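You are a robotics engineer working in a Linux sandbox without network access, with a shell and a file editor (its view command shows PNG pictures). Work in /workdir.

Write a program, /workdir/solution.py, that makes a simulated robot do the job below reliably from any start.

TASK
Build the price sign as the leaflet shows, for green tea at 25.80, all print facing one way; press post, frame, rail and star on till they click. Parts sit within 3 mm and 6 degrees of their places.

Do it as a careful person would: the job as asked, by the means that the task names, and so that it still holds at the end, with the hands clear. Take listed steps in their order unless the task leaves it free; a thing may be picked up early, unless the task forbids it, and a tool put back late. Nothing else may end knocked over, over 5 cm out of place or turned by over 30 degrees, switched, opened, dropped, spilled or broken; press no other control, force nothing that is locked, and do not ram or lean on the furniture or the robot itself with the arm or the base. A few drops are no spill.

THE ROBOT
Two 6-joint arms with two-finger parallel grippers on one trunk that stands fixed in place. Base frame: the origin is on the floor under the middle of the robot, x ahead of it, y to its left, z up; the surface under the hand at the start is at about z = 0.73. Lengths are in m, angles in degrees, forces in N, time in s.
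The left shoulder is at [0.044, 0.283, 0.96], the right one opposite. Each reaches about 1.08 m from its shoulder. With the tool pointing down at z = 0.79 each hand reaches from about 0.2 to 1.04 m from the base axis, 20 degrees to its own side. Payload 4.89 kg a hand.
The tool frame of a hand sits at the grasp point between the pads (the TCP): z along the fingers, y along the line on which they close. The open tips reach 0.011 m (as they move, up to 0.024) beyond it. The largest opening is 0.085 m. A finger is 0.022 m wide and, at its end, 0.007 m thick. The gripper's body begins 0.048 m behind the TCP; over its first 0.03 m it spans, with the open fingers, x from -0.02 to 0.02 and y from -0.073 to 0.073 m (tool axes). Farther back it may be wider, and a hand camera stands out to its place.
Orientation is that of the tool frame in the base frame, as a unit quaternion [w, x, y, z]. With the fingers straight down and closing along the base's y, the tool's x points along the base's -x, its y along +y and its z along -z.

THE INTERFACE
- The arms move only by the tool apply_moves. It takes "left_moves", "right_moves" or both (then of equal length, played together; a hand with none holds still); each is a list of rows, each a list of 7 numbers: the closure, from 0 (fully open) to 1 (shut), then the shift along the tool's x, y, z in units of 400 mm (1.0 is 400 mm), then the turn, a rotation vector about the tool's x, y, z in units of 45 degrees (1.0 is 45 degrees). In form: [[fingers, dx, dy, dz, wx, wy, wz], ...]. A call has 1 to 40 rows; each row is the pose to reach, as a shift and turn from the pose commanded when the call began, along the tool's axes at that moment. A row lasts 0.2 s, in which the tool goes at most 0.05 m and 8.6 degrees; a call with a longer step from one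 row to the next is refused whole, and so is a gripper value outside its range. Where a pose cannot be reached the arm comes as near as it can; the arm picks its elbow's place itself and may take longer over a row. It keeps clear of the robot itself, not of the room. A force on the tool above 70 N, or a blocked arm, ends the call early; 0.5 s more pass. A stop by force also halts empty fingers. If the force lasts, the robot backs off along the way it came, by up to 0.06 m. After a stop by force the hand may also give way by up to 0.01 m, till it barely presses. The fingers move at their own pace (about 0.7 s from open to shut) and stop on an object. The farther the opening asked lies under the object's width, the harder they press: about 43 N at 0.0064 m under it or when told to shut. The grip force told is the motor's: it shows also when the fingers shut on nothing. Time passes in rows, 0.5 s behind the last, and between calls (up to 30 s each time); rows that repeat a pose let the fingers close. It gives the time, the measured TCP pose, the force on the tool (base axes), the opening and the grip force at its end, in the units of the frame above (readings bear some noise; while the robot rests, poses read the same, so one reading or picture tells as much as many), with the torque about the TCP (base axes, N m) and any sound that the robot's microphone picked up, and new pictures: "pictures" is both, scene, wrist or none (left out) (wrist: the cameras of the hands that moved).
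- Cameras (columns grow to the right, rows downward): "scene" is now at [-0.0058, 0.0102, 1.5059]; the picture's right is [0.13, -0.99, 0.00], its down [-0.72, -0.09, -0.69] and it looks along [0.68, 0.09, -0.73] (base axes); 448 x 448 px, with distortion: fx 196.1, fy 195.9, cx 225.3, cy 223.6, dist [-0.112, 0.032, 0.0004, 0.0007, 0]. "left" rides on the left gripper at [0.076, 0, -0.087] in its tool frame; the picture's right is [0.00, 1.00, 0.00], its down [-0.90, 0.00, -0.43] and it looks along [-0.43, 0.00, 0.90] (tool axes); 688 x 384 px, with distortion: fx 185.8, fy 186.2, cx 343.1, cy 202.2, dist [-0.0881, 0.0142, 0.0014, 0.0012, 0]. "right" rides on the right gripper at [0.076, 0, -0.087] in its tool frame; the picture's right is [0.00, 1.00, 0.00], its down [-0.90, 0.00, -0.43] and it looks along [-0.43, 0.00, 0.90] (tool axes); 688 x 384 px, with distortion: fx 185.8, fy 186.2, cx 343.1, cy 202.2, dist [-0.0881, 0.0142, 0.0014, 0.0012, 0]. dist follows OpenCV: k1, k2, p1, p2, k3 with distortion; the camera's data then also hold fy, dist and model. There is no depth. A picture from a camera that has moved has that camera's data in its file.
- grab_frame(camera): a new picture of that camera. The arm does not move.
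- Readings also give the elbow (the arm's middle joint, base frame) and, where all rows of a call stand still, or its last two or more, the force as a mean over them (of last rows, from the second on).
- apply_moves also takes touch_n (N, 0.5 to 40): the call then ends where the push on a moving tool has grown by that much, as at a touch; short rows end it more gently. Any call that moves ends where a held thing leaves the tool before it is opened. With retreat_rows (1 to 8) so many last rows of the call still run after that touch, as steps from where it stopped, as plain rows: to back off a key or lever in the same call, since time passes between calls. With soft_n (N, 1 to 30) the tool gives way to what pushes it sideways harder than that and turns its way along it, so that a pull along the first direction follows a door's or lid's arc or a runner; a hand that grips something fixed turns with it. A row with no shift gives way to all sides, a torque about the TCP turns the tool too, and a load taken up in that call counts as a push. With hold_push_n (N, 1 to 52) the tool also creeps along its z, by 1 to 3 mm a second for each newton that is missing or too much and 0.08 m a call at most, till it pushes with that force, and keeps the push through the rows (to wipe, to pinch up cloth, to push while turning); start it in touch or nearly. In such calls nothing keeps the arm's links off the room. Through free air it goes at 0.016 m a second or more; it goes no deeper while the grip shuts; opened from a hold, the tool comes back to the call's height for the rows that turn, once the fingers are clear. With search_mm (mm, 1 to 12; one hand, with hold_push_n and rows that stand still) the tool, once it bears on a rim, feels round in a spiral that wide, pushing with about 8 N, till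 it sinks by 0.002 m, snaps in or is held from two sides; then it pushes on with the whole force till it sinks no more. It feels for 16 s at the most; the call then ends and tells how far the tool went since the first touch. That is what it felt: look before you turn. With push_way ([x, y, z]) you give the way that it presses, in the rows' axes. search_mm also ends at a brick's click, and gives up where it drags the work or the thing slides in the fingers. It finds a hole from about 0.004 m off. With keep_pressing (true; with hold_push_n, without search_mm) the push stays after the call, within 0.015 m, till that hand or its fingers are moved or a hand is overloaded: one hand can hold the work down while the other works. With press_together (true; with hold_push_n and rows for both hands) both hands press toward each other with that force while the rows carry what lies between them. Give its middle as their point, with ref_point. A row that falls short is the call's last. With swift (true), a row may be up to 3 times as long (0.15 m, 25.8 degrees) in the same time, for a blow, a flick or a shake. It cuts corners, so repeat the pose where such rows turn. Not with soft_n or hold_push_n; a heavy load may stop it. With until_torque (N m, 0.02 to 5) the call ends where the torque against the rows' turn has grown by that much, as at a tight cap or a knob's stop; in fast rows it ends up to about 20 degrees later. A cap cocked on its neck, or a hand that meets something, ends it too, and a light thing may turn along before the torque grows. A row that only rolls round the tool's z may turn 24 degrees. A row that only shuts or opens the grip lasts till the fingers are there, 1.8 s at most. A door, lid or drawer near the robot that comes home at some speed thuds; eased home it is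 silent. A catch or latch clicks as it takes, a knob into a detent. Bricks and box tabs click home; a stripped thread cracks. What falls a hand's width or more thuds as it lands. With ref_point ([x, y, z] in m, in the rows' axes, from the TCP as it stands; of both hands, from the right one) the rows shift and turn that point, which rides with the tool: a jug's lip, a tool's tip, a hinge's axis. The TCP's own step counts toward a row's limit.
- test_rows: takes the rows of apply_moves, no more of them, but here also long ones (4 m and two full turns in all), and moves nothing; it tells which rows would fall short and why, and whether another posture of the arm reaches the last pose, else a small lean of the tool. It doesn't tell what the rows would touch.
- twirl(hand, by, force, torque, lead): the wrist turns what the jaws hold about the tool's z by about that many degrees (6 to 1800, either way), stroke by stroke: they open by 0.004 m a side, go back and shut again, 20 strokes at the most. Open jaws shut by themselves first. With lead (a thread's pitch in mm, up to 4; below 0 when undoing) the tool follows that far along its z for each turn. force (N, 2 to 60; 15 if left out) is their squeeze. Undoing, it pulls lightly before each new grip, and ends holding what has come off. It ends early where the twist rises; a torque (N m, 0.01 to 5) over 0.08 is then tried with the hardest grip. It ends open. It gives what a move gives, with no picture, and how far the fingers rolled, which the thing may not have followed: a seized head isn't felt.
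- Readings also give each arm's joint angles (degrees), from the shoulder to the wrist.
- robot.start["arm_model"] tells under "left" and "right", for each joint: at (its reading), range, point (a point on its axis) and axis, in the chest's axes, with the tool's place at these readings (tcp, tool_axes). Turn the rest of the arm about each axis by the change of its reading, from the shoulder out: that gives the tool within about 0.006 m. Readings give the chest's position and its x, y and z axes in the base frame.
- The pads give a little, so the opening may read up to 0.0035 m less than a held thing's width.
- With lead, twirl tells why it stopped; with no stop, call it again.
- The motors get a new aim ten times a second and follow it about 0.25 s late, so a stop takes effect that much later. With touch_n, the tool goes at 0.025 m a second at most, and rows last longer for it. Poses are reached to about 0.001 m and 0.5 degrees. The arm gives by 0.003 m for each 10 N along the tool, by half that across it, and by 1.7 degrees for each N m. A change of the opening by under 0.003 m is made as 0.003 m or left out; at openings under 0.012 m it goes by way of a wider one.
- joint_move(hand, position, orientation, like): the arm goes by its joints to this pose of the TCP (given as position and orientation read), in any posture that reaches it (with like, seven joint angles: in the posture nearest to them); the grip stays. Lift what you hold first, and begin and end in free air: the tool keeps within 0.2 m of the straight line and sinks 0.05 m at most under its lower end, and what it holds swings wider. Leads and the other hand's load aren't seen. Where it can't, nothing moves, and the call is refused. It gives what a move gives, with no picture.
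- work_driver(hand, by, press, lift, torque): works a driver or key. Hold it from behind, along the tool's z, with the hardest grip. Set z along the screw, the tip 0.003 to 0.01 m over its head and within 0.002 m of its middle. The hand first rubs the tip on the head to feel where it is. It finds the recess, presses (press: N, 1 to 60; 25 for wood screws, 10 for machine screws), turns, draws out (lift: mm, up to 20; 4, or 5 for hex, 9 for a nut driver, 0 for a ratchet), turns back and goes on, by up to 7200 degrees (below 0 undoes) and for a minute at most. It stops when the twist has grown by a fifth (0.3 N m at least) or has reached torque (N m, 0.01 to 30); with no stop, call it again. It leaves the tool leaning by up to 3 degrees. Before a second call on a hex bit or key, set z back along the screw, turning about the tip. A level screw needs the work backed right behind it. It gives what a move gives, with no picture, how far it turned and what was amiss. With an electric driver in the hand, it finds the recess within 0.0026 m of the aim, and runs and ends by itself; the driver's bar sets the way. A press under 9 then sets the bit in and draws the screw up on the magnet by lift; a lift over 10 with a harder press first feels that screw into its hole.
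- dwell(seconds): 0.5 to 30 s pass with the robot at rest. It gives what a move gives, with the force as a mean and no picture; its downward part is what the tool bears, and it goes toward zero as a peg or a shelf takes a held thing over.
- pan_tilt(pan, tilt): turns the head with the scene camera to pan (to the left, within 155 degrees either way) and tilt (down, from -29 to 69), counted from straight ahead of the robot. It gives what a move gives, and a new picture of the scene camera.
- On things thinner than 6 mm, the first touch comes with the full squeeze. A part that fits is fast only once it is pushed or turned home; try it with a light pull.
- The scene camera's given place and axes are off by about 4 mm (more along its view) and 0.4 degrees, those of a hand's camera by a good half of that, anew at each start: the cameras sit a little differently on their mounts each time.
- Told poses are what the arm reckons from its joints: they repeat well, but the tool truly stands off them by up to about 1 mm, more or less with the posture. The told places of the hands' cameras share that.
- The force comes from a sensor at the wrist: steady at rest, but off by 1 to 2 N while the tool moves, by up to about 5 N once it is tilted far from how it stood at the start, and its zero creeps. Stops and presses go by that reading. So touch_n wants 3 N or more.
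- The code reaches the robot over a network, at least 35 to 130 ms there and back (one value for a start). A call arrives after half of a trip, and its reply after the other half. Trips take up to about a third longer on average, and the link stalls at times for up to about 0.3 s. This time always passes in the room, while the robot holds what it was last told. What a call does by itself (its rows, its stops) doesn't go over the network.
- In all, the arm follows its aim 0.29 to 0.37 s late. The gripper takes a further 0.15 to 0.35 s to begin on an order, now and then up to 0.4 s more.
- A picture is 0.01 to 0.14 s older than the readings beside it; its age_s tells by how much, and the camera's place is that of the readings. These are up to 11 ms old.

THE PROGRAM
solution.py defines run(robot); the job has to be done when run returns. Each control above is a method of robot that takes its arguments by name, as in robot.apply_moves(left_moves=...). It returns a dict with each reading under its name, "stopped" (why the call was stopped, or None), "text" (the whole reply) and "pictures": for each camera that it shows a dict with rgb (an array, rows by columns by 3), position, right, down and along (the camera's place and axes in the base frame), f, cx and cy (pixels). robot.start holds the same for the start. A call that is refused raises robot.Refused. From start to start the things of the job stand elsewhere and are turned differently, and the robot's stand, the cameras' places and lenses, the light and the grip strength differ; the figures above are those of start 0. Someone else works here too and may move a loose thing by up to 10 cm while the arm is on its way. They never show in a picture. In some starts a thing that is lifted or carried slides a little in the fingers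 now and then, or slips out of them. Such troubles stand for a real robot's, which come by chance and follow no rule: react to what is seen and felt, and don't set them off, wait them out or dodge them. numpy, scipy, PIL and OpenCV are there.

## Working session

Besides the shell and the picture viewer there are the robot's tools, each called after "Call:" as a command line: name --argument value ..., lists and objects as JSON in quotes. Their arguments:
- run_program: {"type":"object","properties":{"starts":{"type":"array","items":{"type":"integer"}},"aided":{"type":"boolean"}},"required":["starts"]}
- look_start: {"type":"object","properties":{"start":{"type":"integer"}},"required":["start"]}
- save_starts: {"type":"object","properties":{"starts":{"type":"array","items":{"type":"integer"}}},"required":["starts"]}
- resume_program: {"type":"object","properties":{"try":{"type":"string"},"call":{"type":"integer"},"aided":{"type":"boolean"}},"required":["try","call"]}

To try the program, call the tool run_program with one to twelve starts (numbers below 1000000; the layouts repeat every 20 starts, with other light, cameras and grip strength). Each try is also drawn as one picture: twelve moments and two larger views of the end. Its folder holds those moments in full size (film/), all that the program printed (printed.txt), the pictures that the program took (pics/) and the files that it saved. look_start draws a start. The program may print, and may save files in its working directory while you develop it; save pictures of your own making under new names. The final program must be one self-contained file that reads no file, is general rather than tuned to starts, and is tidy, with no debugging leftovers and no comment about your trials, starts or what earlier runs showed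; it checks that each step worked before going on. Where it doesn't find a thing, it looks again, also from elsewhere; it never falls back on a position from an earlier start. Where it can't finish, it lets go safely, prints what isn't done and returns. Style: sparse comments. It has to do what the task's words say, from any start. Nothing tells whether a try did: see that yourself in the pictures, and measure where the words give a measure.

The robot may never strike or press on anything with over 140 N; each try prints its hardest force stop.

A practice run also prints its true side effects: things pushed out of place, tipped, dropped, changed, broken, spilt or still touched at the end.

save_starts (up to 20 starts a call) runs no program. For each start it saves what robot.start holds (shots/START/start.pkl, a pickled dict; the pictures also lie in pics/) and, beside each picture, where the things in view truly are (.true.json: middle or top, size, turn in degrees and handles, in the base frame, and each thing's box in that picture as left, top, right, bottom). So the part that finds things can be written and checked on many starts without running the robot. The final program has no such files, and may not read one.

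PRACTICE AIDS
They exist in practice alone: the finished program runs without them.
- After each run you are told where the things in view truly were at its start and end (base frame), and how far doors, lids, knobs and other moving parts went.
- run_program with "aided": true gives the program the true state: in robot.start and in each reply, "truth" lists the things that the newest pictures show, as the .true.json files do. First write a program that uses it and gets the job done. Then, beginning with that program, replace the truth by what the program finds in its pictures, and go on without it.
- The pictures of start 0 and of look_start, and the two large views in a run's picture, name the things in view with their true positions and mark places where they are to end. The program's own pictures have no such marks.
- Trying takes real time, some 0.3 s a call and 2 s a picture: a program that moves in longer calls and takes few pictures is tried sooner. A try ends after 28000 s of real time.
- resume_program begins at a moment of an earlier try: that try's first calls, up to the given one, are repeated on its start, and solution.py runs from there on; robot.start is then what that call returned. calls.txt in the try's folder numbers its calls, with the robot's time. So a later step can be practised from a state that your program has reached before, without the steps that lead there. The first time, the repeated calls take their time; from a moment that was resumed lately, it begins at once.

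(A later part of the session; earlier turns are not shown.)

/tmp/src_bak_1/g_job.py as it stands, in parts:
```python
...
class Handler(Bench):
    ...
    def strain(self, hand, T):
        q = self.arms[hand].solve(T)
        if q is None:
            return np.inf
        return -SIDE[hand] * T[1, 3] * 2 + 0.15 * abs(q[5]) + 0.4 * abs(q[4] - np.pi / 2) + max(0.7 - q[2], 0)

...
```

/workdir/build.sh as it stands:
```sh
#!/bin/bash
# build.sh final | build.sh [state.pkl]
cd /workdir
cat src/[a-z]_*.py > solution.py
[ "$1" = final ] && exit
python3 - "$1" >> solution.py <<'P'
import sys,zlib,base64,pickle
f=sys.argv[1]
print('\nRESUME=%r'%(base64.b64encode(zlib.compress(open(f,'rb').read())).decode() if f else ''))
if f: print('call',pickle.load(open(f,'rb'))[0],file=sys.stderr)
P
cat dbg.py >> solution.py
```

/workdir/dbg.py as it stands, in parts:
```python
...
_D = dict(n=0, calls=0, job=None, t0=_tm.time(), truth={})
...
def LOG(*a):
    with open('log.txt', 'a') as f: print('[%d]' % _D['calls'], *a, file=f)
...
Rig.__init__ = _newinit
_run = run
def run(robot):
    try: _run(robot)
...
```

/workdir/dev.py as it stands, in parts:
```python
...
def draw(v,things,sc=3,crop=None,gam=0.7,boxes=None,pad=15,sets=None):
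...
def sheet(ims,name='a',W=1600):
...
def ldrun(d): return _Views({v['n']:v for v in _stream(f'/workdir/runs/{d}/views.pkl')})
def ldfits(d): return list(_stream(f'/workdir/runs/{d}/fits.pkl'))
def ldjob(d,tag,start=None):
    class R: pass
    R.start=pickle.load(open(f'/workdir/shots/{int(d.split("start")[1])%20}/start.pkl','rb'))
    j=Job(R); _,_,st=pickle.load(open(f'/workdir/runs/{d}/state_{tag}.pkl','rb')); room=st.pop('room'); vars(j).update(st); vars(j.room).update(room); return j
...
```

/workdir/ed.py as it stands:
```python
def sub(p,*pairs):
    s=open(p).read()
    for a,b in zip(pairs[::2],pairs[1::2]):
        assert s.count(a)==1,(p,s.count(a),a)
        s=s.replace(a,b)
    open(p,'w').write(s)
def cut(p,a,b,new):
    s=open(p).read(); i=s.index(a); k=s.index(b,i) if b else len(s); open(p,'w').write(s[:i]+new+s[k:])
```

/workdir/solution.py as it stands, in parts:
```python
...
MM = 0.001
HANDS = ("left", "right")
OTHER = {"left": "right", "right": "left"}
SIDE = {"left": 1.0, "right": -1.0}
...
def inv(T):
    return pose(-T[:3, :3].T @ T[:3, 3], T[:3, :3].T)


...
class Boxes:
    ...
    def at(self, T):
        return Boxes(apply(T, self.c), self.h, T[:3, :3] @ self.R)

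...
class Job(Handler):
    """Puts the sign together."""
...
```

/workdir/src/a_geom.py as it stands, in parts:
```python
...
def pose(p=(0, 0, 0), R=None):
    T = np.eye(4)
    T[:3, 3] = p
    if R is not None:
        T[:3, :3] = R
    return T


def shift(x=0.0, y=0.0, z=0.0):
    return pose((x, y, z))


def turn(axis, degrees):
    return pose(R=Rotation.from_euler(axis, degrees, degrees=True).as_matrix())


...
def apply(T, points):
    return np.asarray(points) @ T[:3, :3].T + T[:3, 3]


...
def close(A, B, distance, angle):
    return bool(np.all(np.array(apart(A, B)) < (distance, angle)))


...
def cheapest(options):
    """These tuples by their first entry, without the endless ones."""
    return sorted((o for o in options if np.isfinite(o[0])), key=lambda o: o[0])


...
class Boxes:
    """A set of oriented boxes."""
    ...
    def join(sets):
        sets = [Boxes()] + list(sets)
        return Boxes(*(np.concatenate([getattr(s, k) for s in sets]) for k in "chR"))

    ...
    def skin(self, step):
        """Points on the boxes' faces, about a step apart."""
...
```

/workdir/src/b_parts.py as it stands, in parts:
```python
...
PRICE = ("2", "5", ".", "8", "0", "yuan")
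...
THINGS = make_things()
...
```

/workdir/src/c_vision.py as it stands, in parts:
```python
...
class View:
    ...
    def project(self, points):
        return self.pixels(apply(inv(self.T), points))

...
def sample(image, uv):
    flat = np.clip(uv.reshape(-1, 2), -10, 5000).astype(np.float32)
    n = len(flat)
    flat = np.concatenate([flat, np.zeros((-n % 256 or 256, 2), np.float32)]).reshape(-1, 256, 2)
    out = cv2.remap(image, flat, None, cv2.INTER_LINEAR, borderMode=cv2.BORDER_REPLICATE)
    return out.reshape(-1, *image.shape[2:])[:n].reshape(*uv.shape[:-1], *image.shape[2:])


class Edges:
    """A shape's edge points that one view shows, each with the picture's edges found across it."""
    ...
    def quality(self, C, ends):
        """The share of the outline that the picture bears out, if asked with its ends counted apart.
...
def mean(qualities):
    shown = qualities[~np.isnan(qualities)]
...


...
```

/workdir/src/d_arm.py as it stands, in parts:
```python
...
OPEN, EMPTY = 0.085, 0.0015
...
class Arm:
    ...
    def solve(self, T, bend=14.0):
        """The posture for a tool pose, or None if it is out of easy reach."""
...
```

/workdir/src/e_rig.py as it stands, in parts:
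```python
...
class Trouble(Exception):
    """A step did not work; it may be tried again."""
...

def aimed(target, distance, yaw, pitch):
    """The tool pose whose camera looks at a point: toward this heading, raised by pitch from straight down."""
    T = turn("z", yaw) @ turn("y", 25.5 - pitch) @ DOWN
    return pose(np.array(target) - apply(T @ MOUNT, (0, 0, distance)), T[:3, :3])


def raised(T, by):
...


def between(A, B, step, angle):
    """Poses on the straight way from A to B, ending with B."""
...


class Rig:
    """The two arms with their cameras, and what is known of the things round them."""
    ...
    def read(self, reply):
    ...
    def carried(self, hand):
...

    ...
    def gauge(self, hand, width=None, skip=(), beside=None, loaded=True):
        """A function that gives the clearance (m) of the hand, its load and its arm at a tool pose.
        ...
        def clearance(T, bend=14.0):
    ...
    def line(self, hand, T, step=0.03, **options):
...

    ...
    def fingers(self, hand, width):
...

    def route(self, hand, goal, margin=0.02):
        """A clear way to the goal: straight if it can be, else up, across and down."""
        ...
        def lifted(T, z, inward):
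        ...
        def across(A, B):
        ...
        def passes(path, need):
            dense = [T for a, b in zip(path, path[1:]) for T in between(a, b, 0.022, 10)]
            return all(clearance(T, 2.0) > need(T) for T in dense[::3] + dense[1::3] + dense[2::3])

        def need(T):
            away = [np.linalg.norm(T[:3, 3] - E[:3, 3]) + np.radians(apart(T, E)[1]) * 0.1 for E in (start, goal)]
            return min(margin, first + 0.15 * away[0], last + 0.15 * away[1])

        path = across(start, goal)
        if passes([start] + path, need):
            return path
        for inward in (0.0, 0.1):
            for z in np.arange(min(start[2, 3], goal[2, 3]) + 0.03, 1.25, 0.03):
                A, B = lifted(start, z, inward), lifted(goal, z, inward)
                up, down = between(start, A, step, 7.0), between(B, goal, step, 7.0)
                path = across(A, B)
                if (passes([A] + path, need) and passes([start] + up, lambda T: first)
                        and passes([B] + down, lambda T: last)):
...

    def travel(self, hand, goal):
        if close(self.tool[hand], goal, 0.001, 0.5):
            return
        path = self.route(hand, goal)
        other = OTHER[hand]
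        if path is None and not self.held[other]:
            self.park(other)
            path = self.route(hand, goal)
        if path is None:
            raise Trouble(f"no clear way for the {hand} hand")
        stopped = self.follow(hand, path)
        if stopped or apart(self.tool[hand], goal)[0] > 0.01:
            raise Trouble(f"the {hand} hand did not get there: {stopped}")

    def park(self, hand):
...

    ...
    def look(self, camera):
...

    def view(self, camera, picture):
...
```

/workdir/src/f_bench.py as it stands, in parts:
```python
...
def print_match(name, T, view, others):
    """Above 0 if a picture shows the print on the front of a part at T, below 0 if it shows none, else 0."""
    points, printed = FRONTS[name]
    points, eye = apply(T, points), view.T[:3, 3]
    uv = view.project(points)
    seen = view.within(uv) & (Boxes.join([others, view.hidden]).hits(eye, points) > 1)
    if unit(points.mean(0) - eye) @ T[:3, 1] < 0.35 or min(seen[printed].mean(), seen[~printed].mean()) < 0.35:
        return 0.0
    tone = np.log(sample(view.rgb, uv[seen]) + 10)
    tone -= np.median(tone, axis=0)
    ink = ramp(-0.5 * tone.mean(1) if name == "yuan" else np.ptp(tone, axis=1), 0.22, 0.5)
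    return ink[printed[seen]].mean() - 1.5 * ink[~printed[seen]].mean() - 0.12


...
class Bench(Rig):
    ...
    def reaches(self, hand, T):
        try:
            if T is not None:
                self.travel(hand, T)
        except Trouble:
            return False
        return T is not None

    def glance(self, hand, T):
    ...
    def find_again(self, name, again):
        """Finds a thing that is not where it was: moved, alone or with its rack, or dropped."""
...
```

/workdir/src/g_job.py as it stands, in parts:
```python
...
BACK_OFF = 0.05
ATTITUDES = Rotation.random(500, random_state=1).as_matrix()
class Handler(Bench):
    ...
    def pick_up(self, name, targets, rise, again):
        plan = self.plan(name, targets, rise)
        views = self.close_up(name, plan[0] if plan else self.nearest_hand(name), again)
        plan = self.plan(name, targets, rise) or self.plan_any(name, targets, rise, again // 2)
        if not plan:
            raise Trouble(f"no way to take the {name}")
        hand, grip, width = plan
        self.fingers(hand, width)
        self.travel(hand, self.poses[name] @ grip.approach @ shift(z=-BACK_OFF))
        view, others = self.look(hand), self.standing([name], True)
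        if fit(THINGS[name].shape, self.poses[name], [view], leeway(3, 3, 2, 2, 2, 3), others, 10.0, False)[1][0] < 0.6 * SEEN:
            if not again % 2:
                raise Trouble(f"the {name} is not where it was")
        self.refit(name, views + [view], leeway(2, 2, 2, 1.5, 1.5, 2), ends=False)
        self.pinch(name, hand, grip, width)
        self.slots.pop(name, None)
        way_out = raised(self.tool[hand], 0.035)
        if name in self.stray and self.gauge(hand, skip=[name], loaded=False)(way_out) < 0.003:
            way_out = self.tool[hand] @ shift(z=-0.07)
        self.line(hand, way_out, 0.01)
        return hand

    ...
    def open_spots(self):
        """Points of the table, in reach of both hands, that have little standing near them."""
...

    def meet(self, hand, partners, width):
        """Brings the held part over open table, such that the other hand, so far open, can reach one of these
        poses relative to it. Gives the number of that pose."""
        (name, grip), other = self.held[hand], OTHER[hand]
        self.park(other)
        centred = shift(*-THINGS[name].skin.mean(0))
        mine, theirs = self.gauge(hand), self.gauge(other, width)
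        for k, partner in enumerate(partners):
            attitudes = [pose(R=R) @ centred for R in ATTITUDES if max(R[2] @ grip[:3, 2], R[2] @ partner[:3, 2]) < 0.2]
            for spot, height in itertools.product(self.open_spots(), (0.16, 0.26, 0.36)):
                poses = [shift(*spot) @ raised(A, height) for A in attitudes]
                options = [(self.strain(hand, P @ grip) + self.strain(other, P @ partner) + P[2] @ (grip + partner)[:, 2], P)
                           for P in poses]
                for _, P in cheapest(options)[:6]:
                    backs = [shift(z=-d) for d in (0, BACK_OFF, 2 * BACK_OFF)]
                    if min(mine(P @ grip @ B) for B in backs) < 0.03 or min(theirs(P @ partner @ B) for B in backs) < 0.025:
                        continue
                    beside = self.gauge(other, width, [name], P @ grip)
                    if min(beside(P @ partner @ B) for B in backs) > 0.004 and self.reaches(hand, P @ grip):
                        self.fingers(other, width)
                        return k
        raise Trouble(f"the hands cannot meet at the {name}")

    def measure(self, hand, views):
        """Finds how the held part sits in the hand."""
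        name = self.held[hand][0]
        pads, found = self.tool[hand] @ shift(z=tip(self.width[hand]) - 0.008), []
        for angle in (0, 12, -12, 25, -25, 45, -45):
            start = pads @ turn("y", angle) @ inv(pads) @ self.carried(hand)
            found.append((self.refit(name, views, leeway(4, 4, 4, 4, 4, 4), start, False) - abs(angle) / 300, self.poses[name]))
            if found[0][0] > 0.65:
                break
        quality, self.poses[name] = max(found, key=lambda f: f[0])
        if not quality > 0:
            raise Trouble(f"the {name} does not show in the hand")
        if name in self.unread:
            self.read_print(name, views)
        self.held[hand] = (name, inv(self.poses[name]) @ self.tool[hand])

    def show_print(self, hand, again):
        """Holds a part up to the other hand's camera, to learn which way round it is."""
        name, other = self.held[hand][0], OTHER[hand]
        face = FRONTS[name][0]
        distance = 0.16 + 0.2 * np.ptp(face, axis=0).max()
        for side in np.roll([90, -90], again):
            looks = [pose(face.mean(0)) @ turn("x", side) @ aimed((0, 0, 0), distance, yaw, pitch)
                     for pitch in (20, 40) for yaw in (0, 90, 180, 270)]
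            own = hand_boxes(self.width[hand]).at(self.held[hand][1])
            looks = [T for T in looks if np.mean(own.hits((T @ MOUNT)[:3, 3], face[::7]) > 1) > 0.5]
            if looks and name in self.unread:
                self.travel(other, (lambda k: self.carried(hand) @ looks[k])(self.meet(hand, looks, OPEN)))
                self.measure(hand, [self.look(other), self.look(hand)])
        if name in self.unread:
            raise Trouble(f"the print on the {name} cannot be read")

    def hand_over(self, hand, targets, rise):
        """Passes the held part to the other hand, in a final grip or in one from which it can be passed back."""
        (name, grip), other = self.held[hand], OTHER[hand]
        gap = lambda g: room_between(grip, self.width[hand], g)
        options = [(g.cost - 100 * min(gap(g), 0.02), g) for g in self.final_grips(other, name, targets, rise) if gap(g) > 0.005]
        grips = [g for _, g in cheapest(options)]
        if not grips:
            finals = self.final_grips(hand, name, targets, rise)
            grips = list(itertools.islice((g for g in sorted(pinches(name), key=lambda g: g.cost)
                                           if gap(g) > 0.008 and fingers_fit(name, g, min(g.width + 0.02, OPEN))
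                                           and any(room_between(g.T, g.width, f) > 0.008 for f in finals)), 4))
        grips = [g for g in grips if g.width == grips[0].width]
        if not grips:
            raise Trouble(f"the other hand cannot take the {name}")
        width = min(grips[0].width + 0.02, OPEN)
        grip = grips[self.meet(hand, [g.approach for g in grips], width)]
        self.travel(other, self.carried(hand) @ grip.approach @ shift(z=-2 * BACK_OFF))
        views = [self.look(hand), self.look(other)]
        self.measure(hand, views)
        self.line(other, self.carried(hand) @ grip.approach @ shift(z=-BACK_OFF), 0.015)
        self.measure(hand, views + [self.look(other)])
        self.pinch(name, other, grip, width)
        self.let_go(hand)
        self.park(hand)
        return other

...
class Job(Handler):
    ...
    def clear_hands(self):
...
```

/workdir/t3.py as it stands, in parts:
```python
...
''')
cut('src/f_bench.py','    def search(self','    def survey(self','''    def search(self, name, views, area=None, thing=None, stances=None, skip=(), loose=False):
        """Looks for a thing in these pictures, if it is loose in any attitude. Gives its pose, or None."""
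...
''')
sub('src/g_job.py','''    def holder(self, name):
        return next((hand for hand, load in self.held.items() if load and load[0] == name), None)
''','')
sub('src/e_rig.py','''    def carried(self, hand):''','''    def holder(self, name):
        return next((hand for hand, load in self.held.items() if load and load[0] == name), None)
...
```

View /workdir/v/a.png

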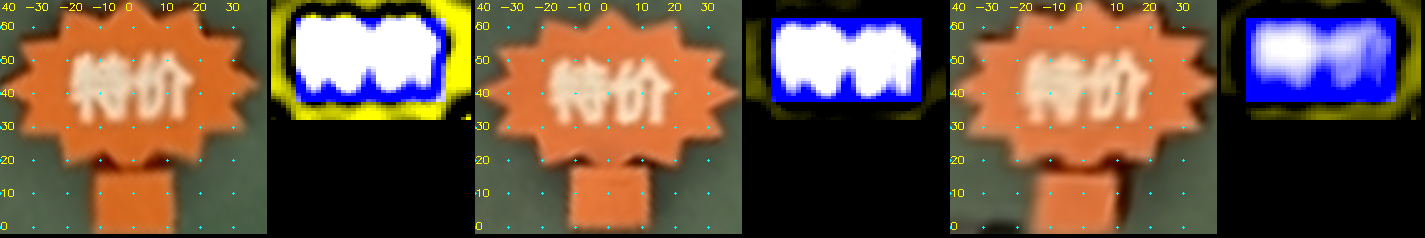

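```bash
cd /workdir; export OMP_NUM_THREADS=1
python3 - <<'E'
from ed import *
sub('src/f_bench.py','''    tone = np.log(sample(view.rgb, uv[seen]) + 10)
    tone -= np.median(tone, axis=0)
''','''    tone, printed = np.log(sample(view.rgb, uv[seen]) + 10), printed[seen]
    tone -= np.median(tone[~printed], axis=0)
''','''ink[printed[seen]].mean() - 1.5 * ink[~printed[seen]].mean() - 0.12''','''ink[printed].mean() - 1.5 * ink[~printed].mean() - 0.12''')
sub('dbg.py','''_run = run
''','''# deliberate drops, to practise the recovery
_follow = Rig.follow
def _dropfollow(self, hand, path, **o):
    load = self.held[hand]
    rng = _D.setdefault('rng', np.random.default_rng(int(abs(self.robot.start['left_position'][0]) * 1e4) + SEED))
    if load and load[0] in DROPS and len(path) > 7 and not o and not self.held[OTHER[hand]]:
        DROPS.remove(load[0]); k = int(rng.integers(2, len(path) + 1))
        _follow(self, hand, path[:k]); LOG('DELIBERATE DROP', load[0], self.carried(hand)[:3, 3])
        self.held[hand] = None; self.fingers(hand, self.width[hand] + 0.012); self.read(self.robot.dwell(seconds=1.0)); self.held[hand] = load
        self.fingers(hand, 0.0); LOG('still held'); return _follow(self, hand, path[k:])
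    return _follow(self, hand, path, **o)
Rig.follow = _dropfollow
_persist = Job.persist
def _goon(self, name, action):
    try: _persist(self, name, action)
    except Trouble as e:
        LOG('GAVE UP', name, e); print('gave up', name, e)
        if not (GOON and (name in PRICE or name == 'card')): raise
        self.clear_hands()
Job.persist = _goon
_run = run
''')
sub('build.sh','''if f: print('call\'''','''import os
print('DROPS=%r; SEED=%s; GOON=%r'%(os.environ.get('DROPS','').split(),os.environ.get('SEED',0),bool(os.environ.get('DROPS'))))
if f: print('call\'''')
E
ls runs/013_start10/*.pkl runs/013_start7/*.pkl | xargs -n1 basename | tr '\n' ' '; ./build.sh runs/013_start7/state_star.pkl; ./build.sh runs/013_start10/state_0.pkl; grep -n "left the" runs/013_start10/log.txt runs/013_start7/log.txt | cut -c1-150
```

```text
fits.pkl state_..pkl state_0.pkl state_2.pkl state_5.pkl state_8.pkl state_end.pkl state_frame.pkl state_post.pkl views.pkl fits.pkl state_..pkl state_0.pkl state_2.pkl state_5.pkl state_8.pkl state_card.pkl state_card_1.pkl state_end.pkl state_frame.pkl state_post.pkl state_rail.pkl state_rail_1.pkl state_star.pkl state_star_1.pkl state_star_2.pkl state_star_3.pkl state_star_4.pkl state_star_5.pkl state_yuan.pkl views.pkl runs/013_start10/log.txt:18:[26]    reply {} stopped in row 4 (left hand): the held thing left the tool; the commanded pose is now the measured one []
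runs/013_start10/log.txt:19:[27] TROUBLE in take the foot has left the left hand
runs/013_start10/log.txt:20:[27] TROUBLE in fetch the foot has left the left hand
runs/013_start10/log.txt:21:[27] TROUBLE in set_foot the foot has left the left hand
runs/013_start10/log.txt:124:[246]    reply {} stopped in row 17 (right hand): the held thing left the tool; the commanded pose is now the measured on
runs/013_start10/log.txt:125:[247] TROUBLE in travel the 0 has left the right hand
runs/013_start10/log.txt:126:[247] TROUBLE in insert the 0 has left the right hand
runs/013_start10/log.txt:127:[247] TROUBLE in mount_part the 0 has left the right hand
runs/013_start7/log.txt:144:[274]    reply {} stopped in row 4 (left hand): the held thing left the tool; the commanded pose is now the measured one [
runs/013_start7/log.txt:145:[275] TROUBLE in take the card has left the left hand
runs/013_start7/log.txt:146:[275] TROUBLE in fetch the card has left the left hand
runs/013_start7/log.txt:147:[275] TROUBLE in mount_part the card has left the left hand
runs/013_start7/log.txt:172:[318]    reply {} stopped in row 4 (left hand): the held thing left the tool; the commanded pose is now the measured one [
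runs/013_start7/log.txt:173:[319] TROUBLE in take the rail has left the left hand
runs/013_start7/log.txt:174:[319] TROUBLE in fetch the rail has left the left hand
runs/013_start7/log.txt:175:[319] TROUBLE in mount_part the rail has left the left hand
runs/013_start7/log.txt:200:[365]    reply {} stopped in row 6 (right hand): the held thing left the tool; the commanded pose is now the measured one 
runs/013_start7/log.txt:201:[366] TROUBLE in travel the star has left the right hand
runs/013_start7/log.txt:202:[366] TROUBLE in insert the star has left the right hand
runs/013_start7/log.txt:203:[366] TROUBLE in mount_part the star has left the right handcall 354
call 235
```

```bash
cd /workdir; export OMP_NUM_THREADS=1
cat > mkstate.py <<'E'
# mkstate.py run tag view call name  -> /tmp/st.pkl : state right after a drop
exec(open('dev.py').read())
run,tag,n,call,name=sys.argv[1:6]
_,k,st=pickle.load(open(f'runs/{run}/state_{tag}.pkl','rb')); v=ldrun(run)[int(n)]
st['poses']=dict(v.poses); st['slots'].pop(name,None); st['closure']={h:0.5 for h in HANDS}; st['held']={h:None for h in HANDS}; st['first_lost']=name
pickle.dump((int(call),int(n),st),open('/tmp/st.pkl','wb'))
E
python3 - <<'E'
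from ed import *
sub('dbg.py','''def _goon(self, name, action):
''','''def _goon(self, name, action):
    if vars(self).pop('first_lost', None): self.find_again(name, 0)
''')
E
python3 mkstate.py 013_start10 0 68 247 0; ./build.sh /tmp/st.pkl
```

```text
call 247
```

Call:
resume_program --try "013_start10" --call 247 --aided true

```text
start 10: the program ran to its end; ended at 535 s after 28 calls; force stops 0; side effects: none; picture: runs/014_start10/film.png
truly, at the start (base frame, m): sign foot middle [0.662, 0.047, 0.746], turned -68.0 degrees; figure eight tile middle [0.562, -0.135, 0.768], turned -94.0 degrees; point tile middle [0.554, -0.243, 0.768], turned -94.0 degrees; figure two tile middle [0.55, -0.297, 0.768], turned -94.0 degrees; figure zero tile middle [0.616, -0.16, 0.79], turned -94.0 degrees; white currency tile middle [0.612, -0.218, 0.79], turned -94.0 degrees; figure five tile middle [0.603, -0.334, 0.79], turned -94.0 degrees; green tea card middle [0.641, 0.342, 0.766], turned -96.0 degrees; sign post middle [0.712, -0.382, 0.74], turned 161.0 degrees; sign frame middle [0.743, 0.323, 0.813], turned -88.0 degrees; top rail middle [0.519, 0.298, 0.743], turned -94.0 degrees; orange star middle [0.742, -0.278, 0.772], turned -77.0 degrees; figure nine tile middle [0.608, -0.276, 0.79], turned -94.0 degrees; peach tea card middle [0.592, 0.346, 0.766], turned -96.0 degrees; figure three tile middle [0.558, -0.189, 0.768], turned -94.0 degrees; figure six tile middle [0.546, -0.351, 0.768], turned -94.0 degrees
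truly, at the end (base frame, m): sign foot middle [0.38, 0.033, 0.746], turned 180.0 degrees; figure eight tile middle [0.369, 0.049, 0.856], turned 179.0 degrees; point tile middle [0.4, 0.049, 0.856], turned 180.0 degrees; figure two tile middle [0.474, 0.048, 0.856], turned 180.0 degrees; figure zero tile middle [0.404, -0.153, 0.733], turned -139.0 degrees; white currency tile middle [0.611, -0.218, 0.79], turned -94.0 degrees; figure five tile middle [0.431, 0.049, 0.856], turned 180.0 degrees; green tea card middle [0.641, 0.342, 0.766], turned -96.0 degrees; sign post middle [0.38, 0.033, 0.779], turned 180.0 degrees; sign frame middle [0.38, 0.033, 0.874], turned 180.0 degrees; top rail middle [0.519, 0.298, 0.743], turned -94.0 degrees; orange star middle [0.742, -0.278, 0.772], turned -77.0 degrees; figure six tile middle [0.545, -0.351, 0.768], turned -94.0 degrees; peach tea card middle [0.592, 0.346, 0.766], turned -96.0 degrees; figure nine tile middle [0.607, -0.276, 0.79], turned -94.0 degrees; figure three tile middle [0.557, -0.189, 0.768], turned -94.0 degrees
gave up 0 the hands cannot meet at the 0
Stopped: the hands cannot meet at the 0. Not fitted: 0, yuan, card, rail, star.
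In doubt: the 0 has left the left hand.
```

```bash
cd /workdir; cut -c1-220 runs/014_start10/log.txt | head -60
```

```text
[259] search 0 [0.27 0.27 1.3  1.3  1.3  1.29 1.21 1.2 ] [418.2  -0.8 755.4] yaw -149.5 lean 67.4 truth [0.418, -0.001, 0.755] -149.0
[259] found again 0 stray [418.2  -0.8 755.4] yaw -149.5 lean 67.4 truth [0.418, -0.001, 0.755] -149.0
[259] ===== 0 robot t 462.6 real 369
[263]   fit 0@72:0.62 0@73:0.79 [-0.  -0.4  0.4  2.3 -0.9  0.7]
[263] refit 0 0.71 [418.2  -1.3 755.7] yaw -148.8 lean 65.9 truth [0.418, -0.001, 0.755] -149.0
[263] print 0 False [array([0., 0.]), array([0., 0.]), array([-0.11, -0.18], dtype=float32), array([-0.15, -0.2 ], dtype=float32)]
[267]   fit 0@74:0.83 [ 0.4 -0.4  1.9 -0.1 -0.  -0.9]
[267]   fit 0@72:0.69 0@73:0.78 0@74:0.74 [-0.   0.   0.2 -0.2 -0.1 -0.4]
[267] refit 0 0.74 [418.2  -1.2 755.9] yaw -149.2 lean 66.1 truth [0.418, -0.001, 0.755] -149.0
[270] took 0 left cost 1.72 open 58 width 37.6 [-0.4  1.7  2.5]
[271] TROUBLE in travel no clear way for the left hand
[271] TROUBLE in travel no clear way for the left hand
[271] TROUBLE in travel no clear way for the left hand
[271] TROUBLE in travel no clear way for the left hand
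[271] TROUBLE in travel no clear way for the left hand
[271] TROUBLE in travel no clear way for the left hand
[271] TROUBLE in travel no clear way for the left hand
[271] TROUBLE in travel no clear way for the left hand
[271] TROUBLE in travel no clear way for the left hand
[271] TROUBLE in travel no clear way for the left hand
[271] TROUBLE in travel no clear way for the left hand
[271] TROUBLE in travel no clear way for the left hand
[271] TROUBLE in travel no clear way for the left hand
[271] TROUBLE in travel no clear way for the left hand
[271] TROUBLE in travel no clear way for the left hand
[271] TROUBLE in travel no clear way for the left hand
[271] TROUBLE in travel no clear way for the left hand
[271] TROUBLE in travel no clear way for the left hand
[271] TROUBLE in travel no clear way for the left hand
[271] TROUBLE in travel no clear way for the left hand
[271] TROUBLE in travel no clear way for the left hand
[271] TROUBLE in travel no clear way for the left hand
[271] TROUBLE in travel no clear way for the left hand
[271] TROUBLE in travel no clear way for the left hand
[271] TROUBLE in travel no clear way for the left hand
[271] TROUBLE in travel no clear way for the left hand
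[271] TROUBLE in travel no clear way for the left hand
[271] TROUBLE in travel no clear way for the left hand
[271] TROUBLE in travel no clear way for the left hand
[271] TROUBLE in travel no clear way for the left hand
[271] TROUBLE in travel no clear way for the left hand
[271] TROUBLE in travel no clear way for the left hand
[271] TROUBLE in travel no clear way for the left hand
[271] TROUBLE in travel no clear way for the left hand
[271] TROUBLE in travel no clear way for the left hand
[271] TROUBLE in travel no clear way for the left hand
[271] TROUBLE in meet the hands cannot meet at the 0
[271] TROUBLE in meet the hands cannot meet at the 0
[271] TROUBLE in show_print the hands cannot meet at the 0
[271] TROUBLE in mount_part the hands cannot meet at the 0
[271] ===== 0_1 robot t 495.1 real 521
[271] TROUBLE in meet the hands cannot meet at the 0
[271] TROUBLE in meet the hands cannot meet at the 0
[271] TROUBLE in show_print the hands cannot meet at the 0
[271] TROUBLE in mount_part the hands cannot meet at the 0
[271] ===== 0_2 robot t 495.1 real 527
[271] TROUBLE in travel no clear way for the left hand
[271] TROUBLE in travel no clear way for the left hand
[271] TROUBLE in travel no clear way for the left hand
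[271] TROUBLE in travel no clear way for the left hand
```

```bash
cd /workdir; export OMP_NUM_THREADS=1; grep -v "TROUBLE" runs/014_start10/log.txt | tail -8 | cut -c1-200
python3 - <<'E'
from ed import *
p='src/e_rig.py'
cut(p,'        path = across(start, goal)\n','    def travel(','''        def way_out(T, least):
            """The nearest pose from which the way is clear both to T and upward."""
            steps = [np.zeros(3)] + [d * way for d in (0.05, 0.1, 0.15) for way in (-T[:3, 2], *COMPASS)]
            for E in (shift(*step) @ T for step in steps):
                rise = [U for U in between(E, raised(E, 0.2), 0.02, 10) if arm.solve(U, 2.0) is not None]
                if passes([T, E] + rise, lambda _: least):
                    return E
            return T

        def leg(A, B):
            return [] if close(A, B, 0.002, 0.5) else between(A, B, step, 7.0)

        path = across(start, goal)
        if passes([start] + path, need):
            return path
        out, back = way_out(start, first), way_out(goal, last)
        for inward in (0.0, 0.1):
            for z in np.arange(min(out[2, 3], back[2, 3]) + 0.03, 1.25, 0.03):
                A, B = lifted(out, z, inward), lifted(back, z, inward)
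                up, path, down = leg(start, out) + leg(out, A), across(A, B), leg(B, back) + leg(back, goal)
                if passes([A] + path, need) and passes([start] + up, lambda _: first) and passes([B] + down, lambda _: last):
                    return up + path + down
        return None

''')
sub(p,'''def aimed(target''','''COMPASS = [turn("z", a)[:3, 0] for a in range(0, 360, 45)]


def aimed(target''')
p='src/g_job.py'
sub(p,'''        way_out = raised(self.tool[hand], 0.035)
        if name in self.stray and self.gauge(hand, skip=[name], loaded=False)(way_out) < 0.003:
            way_out = self.tool[hand] @ shift(z=-0.07)
        self.line(hand, way_out, 0.01)
''','''        clearance, T = self.gauge(hand), self.tool[hand]
        rise = max((0.035, 0.02, 0.008), key=lambda d: min(clearance(raised(T, d)), 0.003)) if name in self.stray else 0.035
        self.line(hand, raised(T, rise), 0.01)
''')
E
cat > /tmp/a.py <<'E'
exec(open('dev.py').read())
j=ldjob('014_start10','0_1'); hand='left'
print(j.tool[hand], j.gauge(hand)(j.tool[hand]))
def reaches(h,T):
    t=time.time(); p=j.route(h,T); print('route',h,T[:3,3],T[:3,2],p and len(p),round(time.time()-t,1))
    if p: j.tool[h]=T
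    return bool(p)
j.reaches=reaches; j.park=lambda h:0; j.fingers=lambda h,w:0
j.travel=reaches; j.look=lambda h:None
def m(h,v): raise SystemExit
j.measure=m
t=time.time()
try: j.show_print(hand,0)
finally: print(time.time()-t)
E
python3 /tmp/a.py
```

```text
[270] took 0 left cost 1.72 open 58 width 37.6 [-0.4  1.7  2.5]
[271] ===== 0_1 robot t 495.1 real 521
[271] ===== 0_2 robot t 495.1 real 527
[271] ===== 0_3 robot t 495.1 real 645
[271] ===== 0_4 robot t 495.1 real 651
[271] ===== 0_5 robot t 495.1 real 768
[271] GAVE UP 0 the hands cannot meet at the 0
[275] ===== end robot t 535.3 real 827
[[-0.3524  0.8587 -0.3721  0.4281]
 [ 0.5536  0.5118  0.6569 -0.0182]
 [ 0.7546  0.0255 -0.6557  0.8098]
 [ 0.      0.      0.      1.    ]] 0.0028192126488197603
route left [ 0.3769 -0.1521  1.0018] [ 0.8427 -0.2482 -0.4777] 21 0.6
route right [ 0.4541 -0.2023  0.9756] [-0.7891  0.5845  0.1891] 20 0.1
1.0332627296447754
```

```bash
cd /workdir; export OMP_NUM_THREADS=1
python3 - <<'E'
from ed import *
p='src/g_job.py'
cut(p,'    def meet(','    def measure(','''    def meet(self, hand, partners, width):
        """Brings the held part over open table, such that the other hand, so far open, can reach one of these
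        poses relative to it. Gives the number of that pose, or None."""
        (name, grip), other = self.held[hand], OTHER[hand]
        self.park(other)
        places = [raised(shift(*spot), height) for spot in self.open_spots() for height in (0.16, 0.25, 0.34)]
        centred, options = shift(*-THINGS[name].skin.mean(0)), []
        for (k, partner), R in itertools.product(enumerate(partners), ATTITUDES):
            ways = np.array([R @ grip[:3, 2], R @ partner[:3, 2]])
            if ways[:, 2].max() < 0.3 and ways[:, 0].min() > -0.5 and SIDE[hand] * (ways[0, 1] - ways[1, 1]) < 0.3:
                for P in (place @ pose(R=R) @ centred for place in places):
                    cost = self.strain(hand, P @ grip) + self.strain(other, P @ partner) + ways.sum(0) @ (-0.3, 0, 0.7)
                    options.append((cost + 2 * abs(P[1, 3]) + 2 * P[2, 3] + 0.1 * k, k, P))
        mine, theirs, failures = self.gauge(hand), self.gauge(other, width), 0
        backs = [shift(z=-d) for d in (0, BACK_OFF, 2 * BACK_OFF)]
        for _, k, P in cheapest(options)[:400]:
            if all(mine(P @ grip @ B) > 0.03 and theirs(P @ partners[k] @ B) > 0.025 for B in backs):
                beside = self.gauge(other, width, [name], P @ grip)
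                if all(beside(P @ partners[k] @ B) > 0.004 for B in backs):
                    if self.reaches(hand, P @ grip):
                        self.fingers(other, width)
                        return k
                    failures += 1
                    if failures > 3:
                        break
        return None

''')
sub(p,'''            if looks and name in self.unread:
                self.travel(other, (lambda k: self.carried(hand) @ looks[k])(self.meet(hand, looks, OPEN)))
                self.measure(hand, [self.look(other), self.look(hand)])
''','''            k = self.meet(hand, looks, OPEN) if name in self.unread else None
            if k is not None:
                self.travel(other, self.carried(hand) @ looks[k])
                self.measure(hand, [self.look(other), self.look(hand)])
''','''        grips = [g for g in grips if g.width == grips[0].width]
        if not grips:
            raise Trouble(f"the other hand cannot take the {name}")
        width = min(grips[0].width + 0.02, OPEN)
        grip = grips[self.meet(hand, [g.approach for g in grips], width)]
''','''        grips = [g for g in grips if g.width == grips[0].width][:8]
        width = min(grips[0].width + 0.02, OPEN) if grips else OPEN
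        k = self.meet(hand, [g.approach for g in grips], width)
        if k is None:
            raise Trouble(f"the other hand cannot take the {name}")
        grip = grips[k]
''')
sub('src/f_bench.py','''        except Trouble:
            return False
        return T is not None
''','''        except Dropped:
            raise
        except Trouble:
            return False
        return T is not None
''')
E
python3 /tmp/a.py;  ./build.sh runs/014_start10/state_0_1.pkl
```

```text
[[-0.3524  0.8587 -0.3721  0.4281]
 [ 0.5536  0.5118  0.6569 -0.0182]
 [ 0.7546  0.0255 -0.6557  0.8098]
 [ 0.      0.      0.      1.    ]] 0.0028192126488197603
route left [0.6201 0.0451 0.9004] [-0.0507 -0.9063 -0.4196] 31 0.8
route right [ 0.6493 -0.0437  0.8908] [-0.4463  0.8938 -0.044 ] 20 0.4
1.960252285003662call 271
```

Call:
resume_program --try "014_start10" --call 271 --aided true

```text
start 10: the program ran to its end; ended at 744 s after 143 calls; force stops 0; side effects: none; picture: runs/015_start10/film.png
truly, at the start (base frame, m): sign foot middle [0.662, 0.047, 0.746], turned -68.0 degrees; figure eight tile middle [0.562, -0.135, 0.768], turned -94.0 degrees; point tile middle [0.554, -0.243, 0.768], turned -94.0 degrees; figure two tile middle [0.55, -0.297, 0.768], turned -94.0 degrees; figure zero tile middle [0.616, -0.16, 0.79], turned -94.0 degrees; white currency tile middle [0.612, -0.218, 0.79], turned -94.0 degrees; figure five tile middle [0.603, -0.334, 0.79], turned -94.0 degrees; green tea card middle [0.641, 0.342, 0.766], turned -96.0 degrees; sign post middle [0.712, -0.382, 0.74], turned 161.0 degrees; sign frame middle [0.743, 0.323, 0.813], turned -88.0 degrees; top rail middle [0.519, 0.298, 0.743], turned -94.0 degrees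; orange star middle [0.742, -0.278, 0.772], turned -77.0 degrees; figure nine tile middle [0.608, -0.276, 0.79], turned -94.0 degrees; peach tea card middle [0.592, 0.346, 0.766], turned -96.0 degrees; figure three tile middle [0.558, -0.189, 0.768], turned -94.0 degrees; figure six tile middle [0.546, -0.351, 0.768], turned -94.0 degrees
truly, at the end (base frame, m): sign foot middle [0.38, 0.033, 0.746], turned 180.0 degrees; figure eight tile middle [0.369, 0.049, 0.856], turned 180.0 degrees; point tile middle [0.4, 0.049, 0.856], turned 180.0 degrees; figure two tile middle [0.474, 0.049, 0.856], turned 180.0 degrees; figure zero tile middle [0.327, 0.049, 0.856], turned 180.0 degrees; white currency tile middle [0.284, 0.049, 0.856], turned 180.0 degrees; figure five tile middle [0.431, 0.049, 0.856], turned 180.0 degrees; green tea card middle [0.38, 0.019, 0.918], turned 180.0 degrees; sign post middle [0.38, 0.033, 0.779], turned 180.0 degrees; sign frame middle [0.38, 0.033, 0.874], turned 180.0 degrees; top rail middle [0.38, 0.019, 0.953], turned 180.0 degrees; orange star middle [0.38, 0.019, 0.987], turned 180.0 degrees; figure six tile middle [0.544, -0.351, 0.768], turned -94.0 degrees; peach tea card middle [0.591, 0.347, 0.766], turned -96.0 degrees; figure nine tile middle [0.606, -0.276, 0.79], turned -94.0 degrees; figure three tile middle [0.557, -0.189, 0.768], turned -94.0 degrees
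```

```bash
cd /workdir; cut -c1-210 runs/015_start10/log.txt | head -32; grep -E "TROUBLE|pushed|shows|reply" runs/015_start10/log.txt | cut -c1-170
```

```text
[271] ===== 0 robot t 495.1 real 46
[272] met left 5 tool [0.62 0.05 0.9 ] z [-0.05 -0.91 -0.42]
[275]   fit 0@75:0.89 0@76:0.74 [ 0.6 -2.2 -0.9 -1.9 -0.1 -0.6]
[275] refit 0 0.81 [620.5  19.4 888.3] yaw -158.1 lean 133.8 truth [0.62, 0.02, 0.888] -159.0
[275] print 0 True [array([0.64, 0.  ]), array([0.17, 0.  ]), array([ 0.  , -0.12]), array([ 0.  , -0.16])]
[278] met left 0 tool [0.63 0.05 0.9 ] z [-0.36 -0.91 -0.22]
[281]   fit 0@77:0.69 0@78:0.83 [-0.4  0.7  0.6  0.5 -0.3  0.1]
[281] refit 0 0.76 [619.8  21.2 891.2] yaw -21.7 lean 39.8 truth [0.621, 0.021, 0.891] -21.0
[283]   fit 0@77:0.70 0@78:0.80 0@79:0.85 [-0.2 -0.   0.2 -0.  -0.2  0.1]
[283] refit 0 0.78 [619.7  21.1 891.2] yaw -21.5 lean 39.9 truth [0.621, 0.021, 0.891] -21.0
[286] took 0 right cost 0.00 open 26 width 5.9 [-0.9  0.5  2.2]
[289] handed over to right {'left': 0.0472, 'right': 0.0059}
[295]   fit 0@80:0.79 frame@80:0.63 0@81:0.90 frame@81:0.70 [ 0.8 -0.1  0.2  0.  -0.2  0.2] [-1.3 -0.1 -0.9  0.1 -0.1 -0.1] [ 0.5  0.3  0.5 -0.   0.  -0. ]
[299]   fit 0@82:0.88 frame@82:0.66 0@83:0.87 frame@83:0.67 [ 0.4 -0.2  0.2  0.   0.   0.1] [-1.8  0.1 -0.6  0.2 -0.  -0. ] [ 0.3  0.3  0.5 -0.   0.   0. ]
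[303] touch 0 off goal [ 0.28  0.07 -0.87] force [-0.2  0.2  0.7] width 5.9 True
[306]   fit 0@84:0.92 [-0.2  0.4 -0.8 -1.1 -0.4 -0. ]
[306] shows 0 True [326.4  48.8 858. ] yaw 179.6 lean 0.1 truth [0.326, 0.049, 0.856] 180.0
[306] ===== yuan robot t 565.8 real 131
[310]   fit yuan@85:0.33 [-0.8  0.1  0.6  0.1 -0.2 -0.3]
[310] refit yuan 0.33 [ 611.1 -218.8  790.8] yaw -94.7 lean 0.2 truth [0.611, -0.218, 0.79] -94.0
[313]   fit yuan@86:0.50 [ 0.1 -0.   0.2  0.   0.  -0.3]
[313]   fit yuan@85:0.33 yuan@86:0.50 [ 0.1  0.  -0.   0.  -0.  -0.2]
[313] refit yuan 0.42 [ 611.2 -218.8  790.8] yaw -95.0 lean 0.2 truth [0.611, -0.218, 0.79] -94.0
[316] took yuan right cost 0.40 open 26 width 5.9 [-0.1 -0.1  0.3]
[321]   fit yuan@87:0.19 frame@87:0.74 yuan@88:0.33 frame@88:0.74 [-0.3 -0.2  0.1 -0.2 -0.2 -0.1] [ 0.2  0.1 -0.1 -0.   0.1  0. ] [ 0.5  0.3  1.1 -0.   0.   0. ]
[321]   fit yuan@87:0.19 frame@87:0.75 yuan@88:0.33 frame@88:0.74 [-0.3 -0.2  0.  -0.2 -0.2 -0.1] [ 0.2  0.1 -0.1 -0.   0.1  0. ] [ 0.5  0.3  1.1 -0.   0.   0. ]
[321]   fit yuan@87:0.19 frame@87:0.74 yuan@88:0.34 frame@88:0.74 [-0.3 -0.2  0.1 -0.2 -0.2 -0.1] [ 0.2  0.1 -0.1 -0.   0.1  0. ] [ 0.5  0.3  1.1 -0.   0.   0. ]
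[321]   fit yuan@87:0.19 frame@87:0.74 yuan@88:0.33 frame@88:0.74 [-0.3 -0.2  0.  -0.2 -0.2 -0.1] [ 0.2  0.1 -0.  -0.   0.1  0. ] [ 0.5  0.3  1.1 -0.   0.   0. ]
[321]   fit yuan@87:0.19 frame@87:0.74 yuan@88:0.34 frame@88:0.74 [-0.3 -0.2  0.  -0.2 -0.2 -0.1] [ 0.2  0.1 -0.1 -0.   0.1  0. ] [ 0.5  0.3  1.  -0.   0.   0. ]
[321]   fit yuan@87:0.20 frame@87:0.74 yuan@88:0.34 frame@88:0.74 [-0.3 -0.2  0.1 -0.2 -0.2 -0.1] [ 0.2  0.1 -0.1  0.   0.1  0. ] [ 0.5  0.3  1.1 -0.   0.   0. ]
[321]   fit yuan@87:0.20 frame@87:0.74 yuan@88:0.32 frame@88:0.74 [-0.3 -0.2  0.  -0.2 -0.2 -0.1] [ 0.2  0.1 -0.  -0.   0.1  0. ] [ 0.5  0.3  1.1 -0.   0.   0. ]
[321]   fit yuan@87:0.19 frame@87:0.73 yuan@88:0.32 frame@88:0.74 [-0.3 -0.2  0.  -0.2 -0.2 -0.1] [ 0.2  0.1 -0.  -0.   0.1  0. ] [ 0.5  0.3  1.1 -0.   0.   0. ]
[306] shows 0 True [326.4  48.8 858. ] yaw 179.6 lean 0.1 truth [0.326, 0.049, 0.856] 180.0
[332] shows yuan True [284.6  49.1 857.9] yaw 179.7 lean 0.2 truth [0.284, 0.049, 0.856] 180.0
[358] shows card True [380.   18.7 919.2] yaw 179.4 lean 0.2 truth [0.38, 0.019, 0.918] 180.0
[383]    reply {'hold_push_n': 32, 'push_way': [-0.003957754619213611, 0.014011131309858794, 0.9998940065715931]} None [] {'heard': 'snap'}
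[383] pushed rail off goal [ 0.55  0.14 -0.69] force [-4.7  6.1 31.7] width 23.2 False
[386] shows rail True [379.9  17.9 952.3] yaw 179.5 lean 0.1 truth [0.38, 0.019, 0.953] 180.0
[409]    reply {'touch_n': 6} stopped in row 7 (right hand): the force on the tool changed by as much as was asked; the commanded pose now lies on the row's line, as far 
[409] pushed star off goal [-0.39  0.44 -0.02] force [ 0.2 -0.7 -0.7] width 5.9 True
[412] shows star True [380.1  18.3 987.5] yaw 179.5 lean 0.3 truth [0.38, 0.019, 0.987] 180.0
```

```bash
cd /workdir; export OMP_NUM_THREADS=1
cat > /tmp/a.py <<'E'
exec(open('dev.py').read())
ims=[]
for run in ['015_start10']+[f'013_start{s}' for s in (0,2,3,4,5,6,7,12,15,17)]:
    V=ldrun(run); F=ldfits(run); seen=set(); out=[]
    for f in F:
        for n,nm,_,C in f:
            if nm=='yuan' and n not in seen:
                seen.add(n); v=V[n]; T=v.T@C
                e=Edges(v,THINGS['yuan'].shape,C,Boxes.join(THINGS[k].shape.boxes.at(P) for k,P in v.poses.items() if k not in('yuan',)),3)
                q=e.quality(C,True); side=-3 if (inv(C)[1,3]<0) else 3
                c=np.median(sample(v.rgb,v.project(apply(T,np.array([[x,side,z] for x in (-15,15) for z in (25,30,35,40)])*MM))),axis=0)
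                out.append('%.2f(%d %.2f %.2f)'%(q,c[1],c[1]/c[0],c[2]/c[1]))
                if run in('015_start10','013_start3') and len(out)<5: ims.append(draw(v,[(THINGS['yuan'].shape,T)],4,'auto',pad=12))
    print(run,' '.join(out[:7]))
sheet(ims)
E
python3 /tmp/a.py
```

```text
015_start10 0.33(63 0.87 0.72) 0.50(105 0.87 0.80) 0.20(43 0.74 0.85) 0.33(72 0.96 0.80) 0.32(35 0.79 0.78) 0.39(71 0.92 0.80) 0.46(77 0.92 0.84)
013_start0 0.46(108 0.90 0.78) 0.62(125 0.89 0.84) 0.33(74 0.77 0.84) 0.41(83 0.97 0.79) 0.34(46 0.72 0.82) 0.40(77 0.93 0.81) 0.51(88 0.94 0.84)
013_start2 0.48(84 0.91 0.80) 0.69(106 0.92 0.86) 0.42(82 0.94 0.89) 0.19(74 0.97 0.81) 0.43(82 0.94 0.89) 0.28(85 0.96 0.81) 0.41(87 0.94 0.89)
013_start3 0.44(87 0.93 0.80) 0.56(113 0.90 0.82) 0.56(73 0.76 0.87) 0.13(100 0.88 0.81) 0.57(63 0.73 0.87) 0.15(97 0.89 0.81) 0.54(81 0.77 0.87)
013_start4 0.70(104 0.92 0.82) 0.61(124 0.91 0.86) 0.64(96 0.95 0.89) 0.24(85 0.95 0.81) 0.63(98 0.93 0.88) 0.41(89 0.98 0.84) 0.78(69 0.82 0.86)
013_start5 0.47(94 0.90 0.79) 0.83(121 0.90 0.86) 0.52(76 0.72 0.88) 0.32(86 0.95 0.83) 0.67(62 0.72 0.86) 0.63(87 0.94 0.84) 0.70(97 0.93 0.85)
013_start6 0.71(108 0.93 0.82) 0.52(113 0.92 0.85) 0.65(76 0.84 0.86) 0.41(87 0.95 0.85) 0.84(57 0.79 0.88) 0.77(88 0.93 0.85) 0.90(103 0.93 0.87)
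013_start7 0.76(112 0.93 0.82) 0.66(105 0.89 0.81) 0.63(104 0.94 0.90) 0.31(104 0.96 0.82) 0.84(76 0.82 0.87) 0.67(87 0.93 0.83) 0.70(91 0.94 0.85)
013_start12 0.43(93 0.89 0.79) 0.57(103 0.87 0.83) 0.16(52 0.82 0.83) 0.29(80 0.96 0.81) 0.39(36 0.75 0.81) 0.45(68 0.93 0.81) 0.58(83 0.92 0.84)
013_start15 0.75(122 0.93 0.83) 0.61(108 0.91 0.83) 0.62(76 0.74 0.88) 0.31(80 0.96 0.82) 0.90(59 0.83 0.89) 0.60(84 0.94 0.84) 0.65(95 0.94 0.86)
013_start17 0.73(102 0.91 0.82) 0.65(115 0.88 0.82) 0.73(101 0.86 0.88) 0.26(83 0.97 0.82) 0.74(89 0.85 0.87) 0.23(91 0.96 0.82) 0.74(90 0.86 0.87)
```

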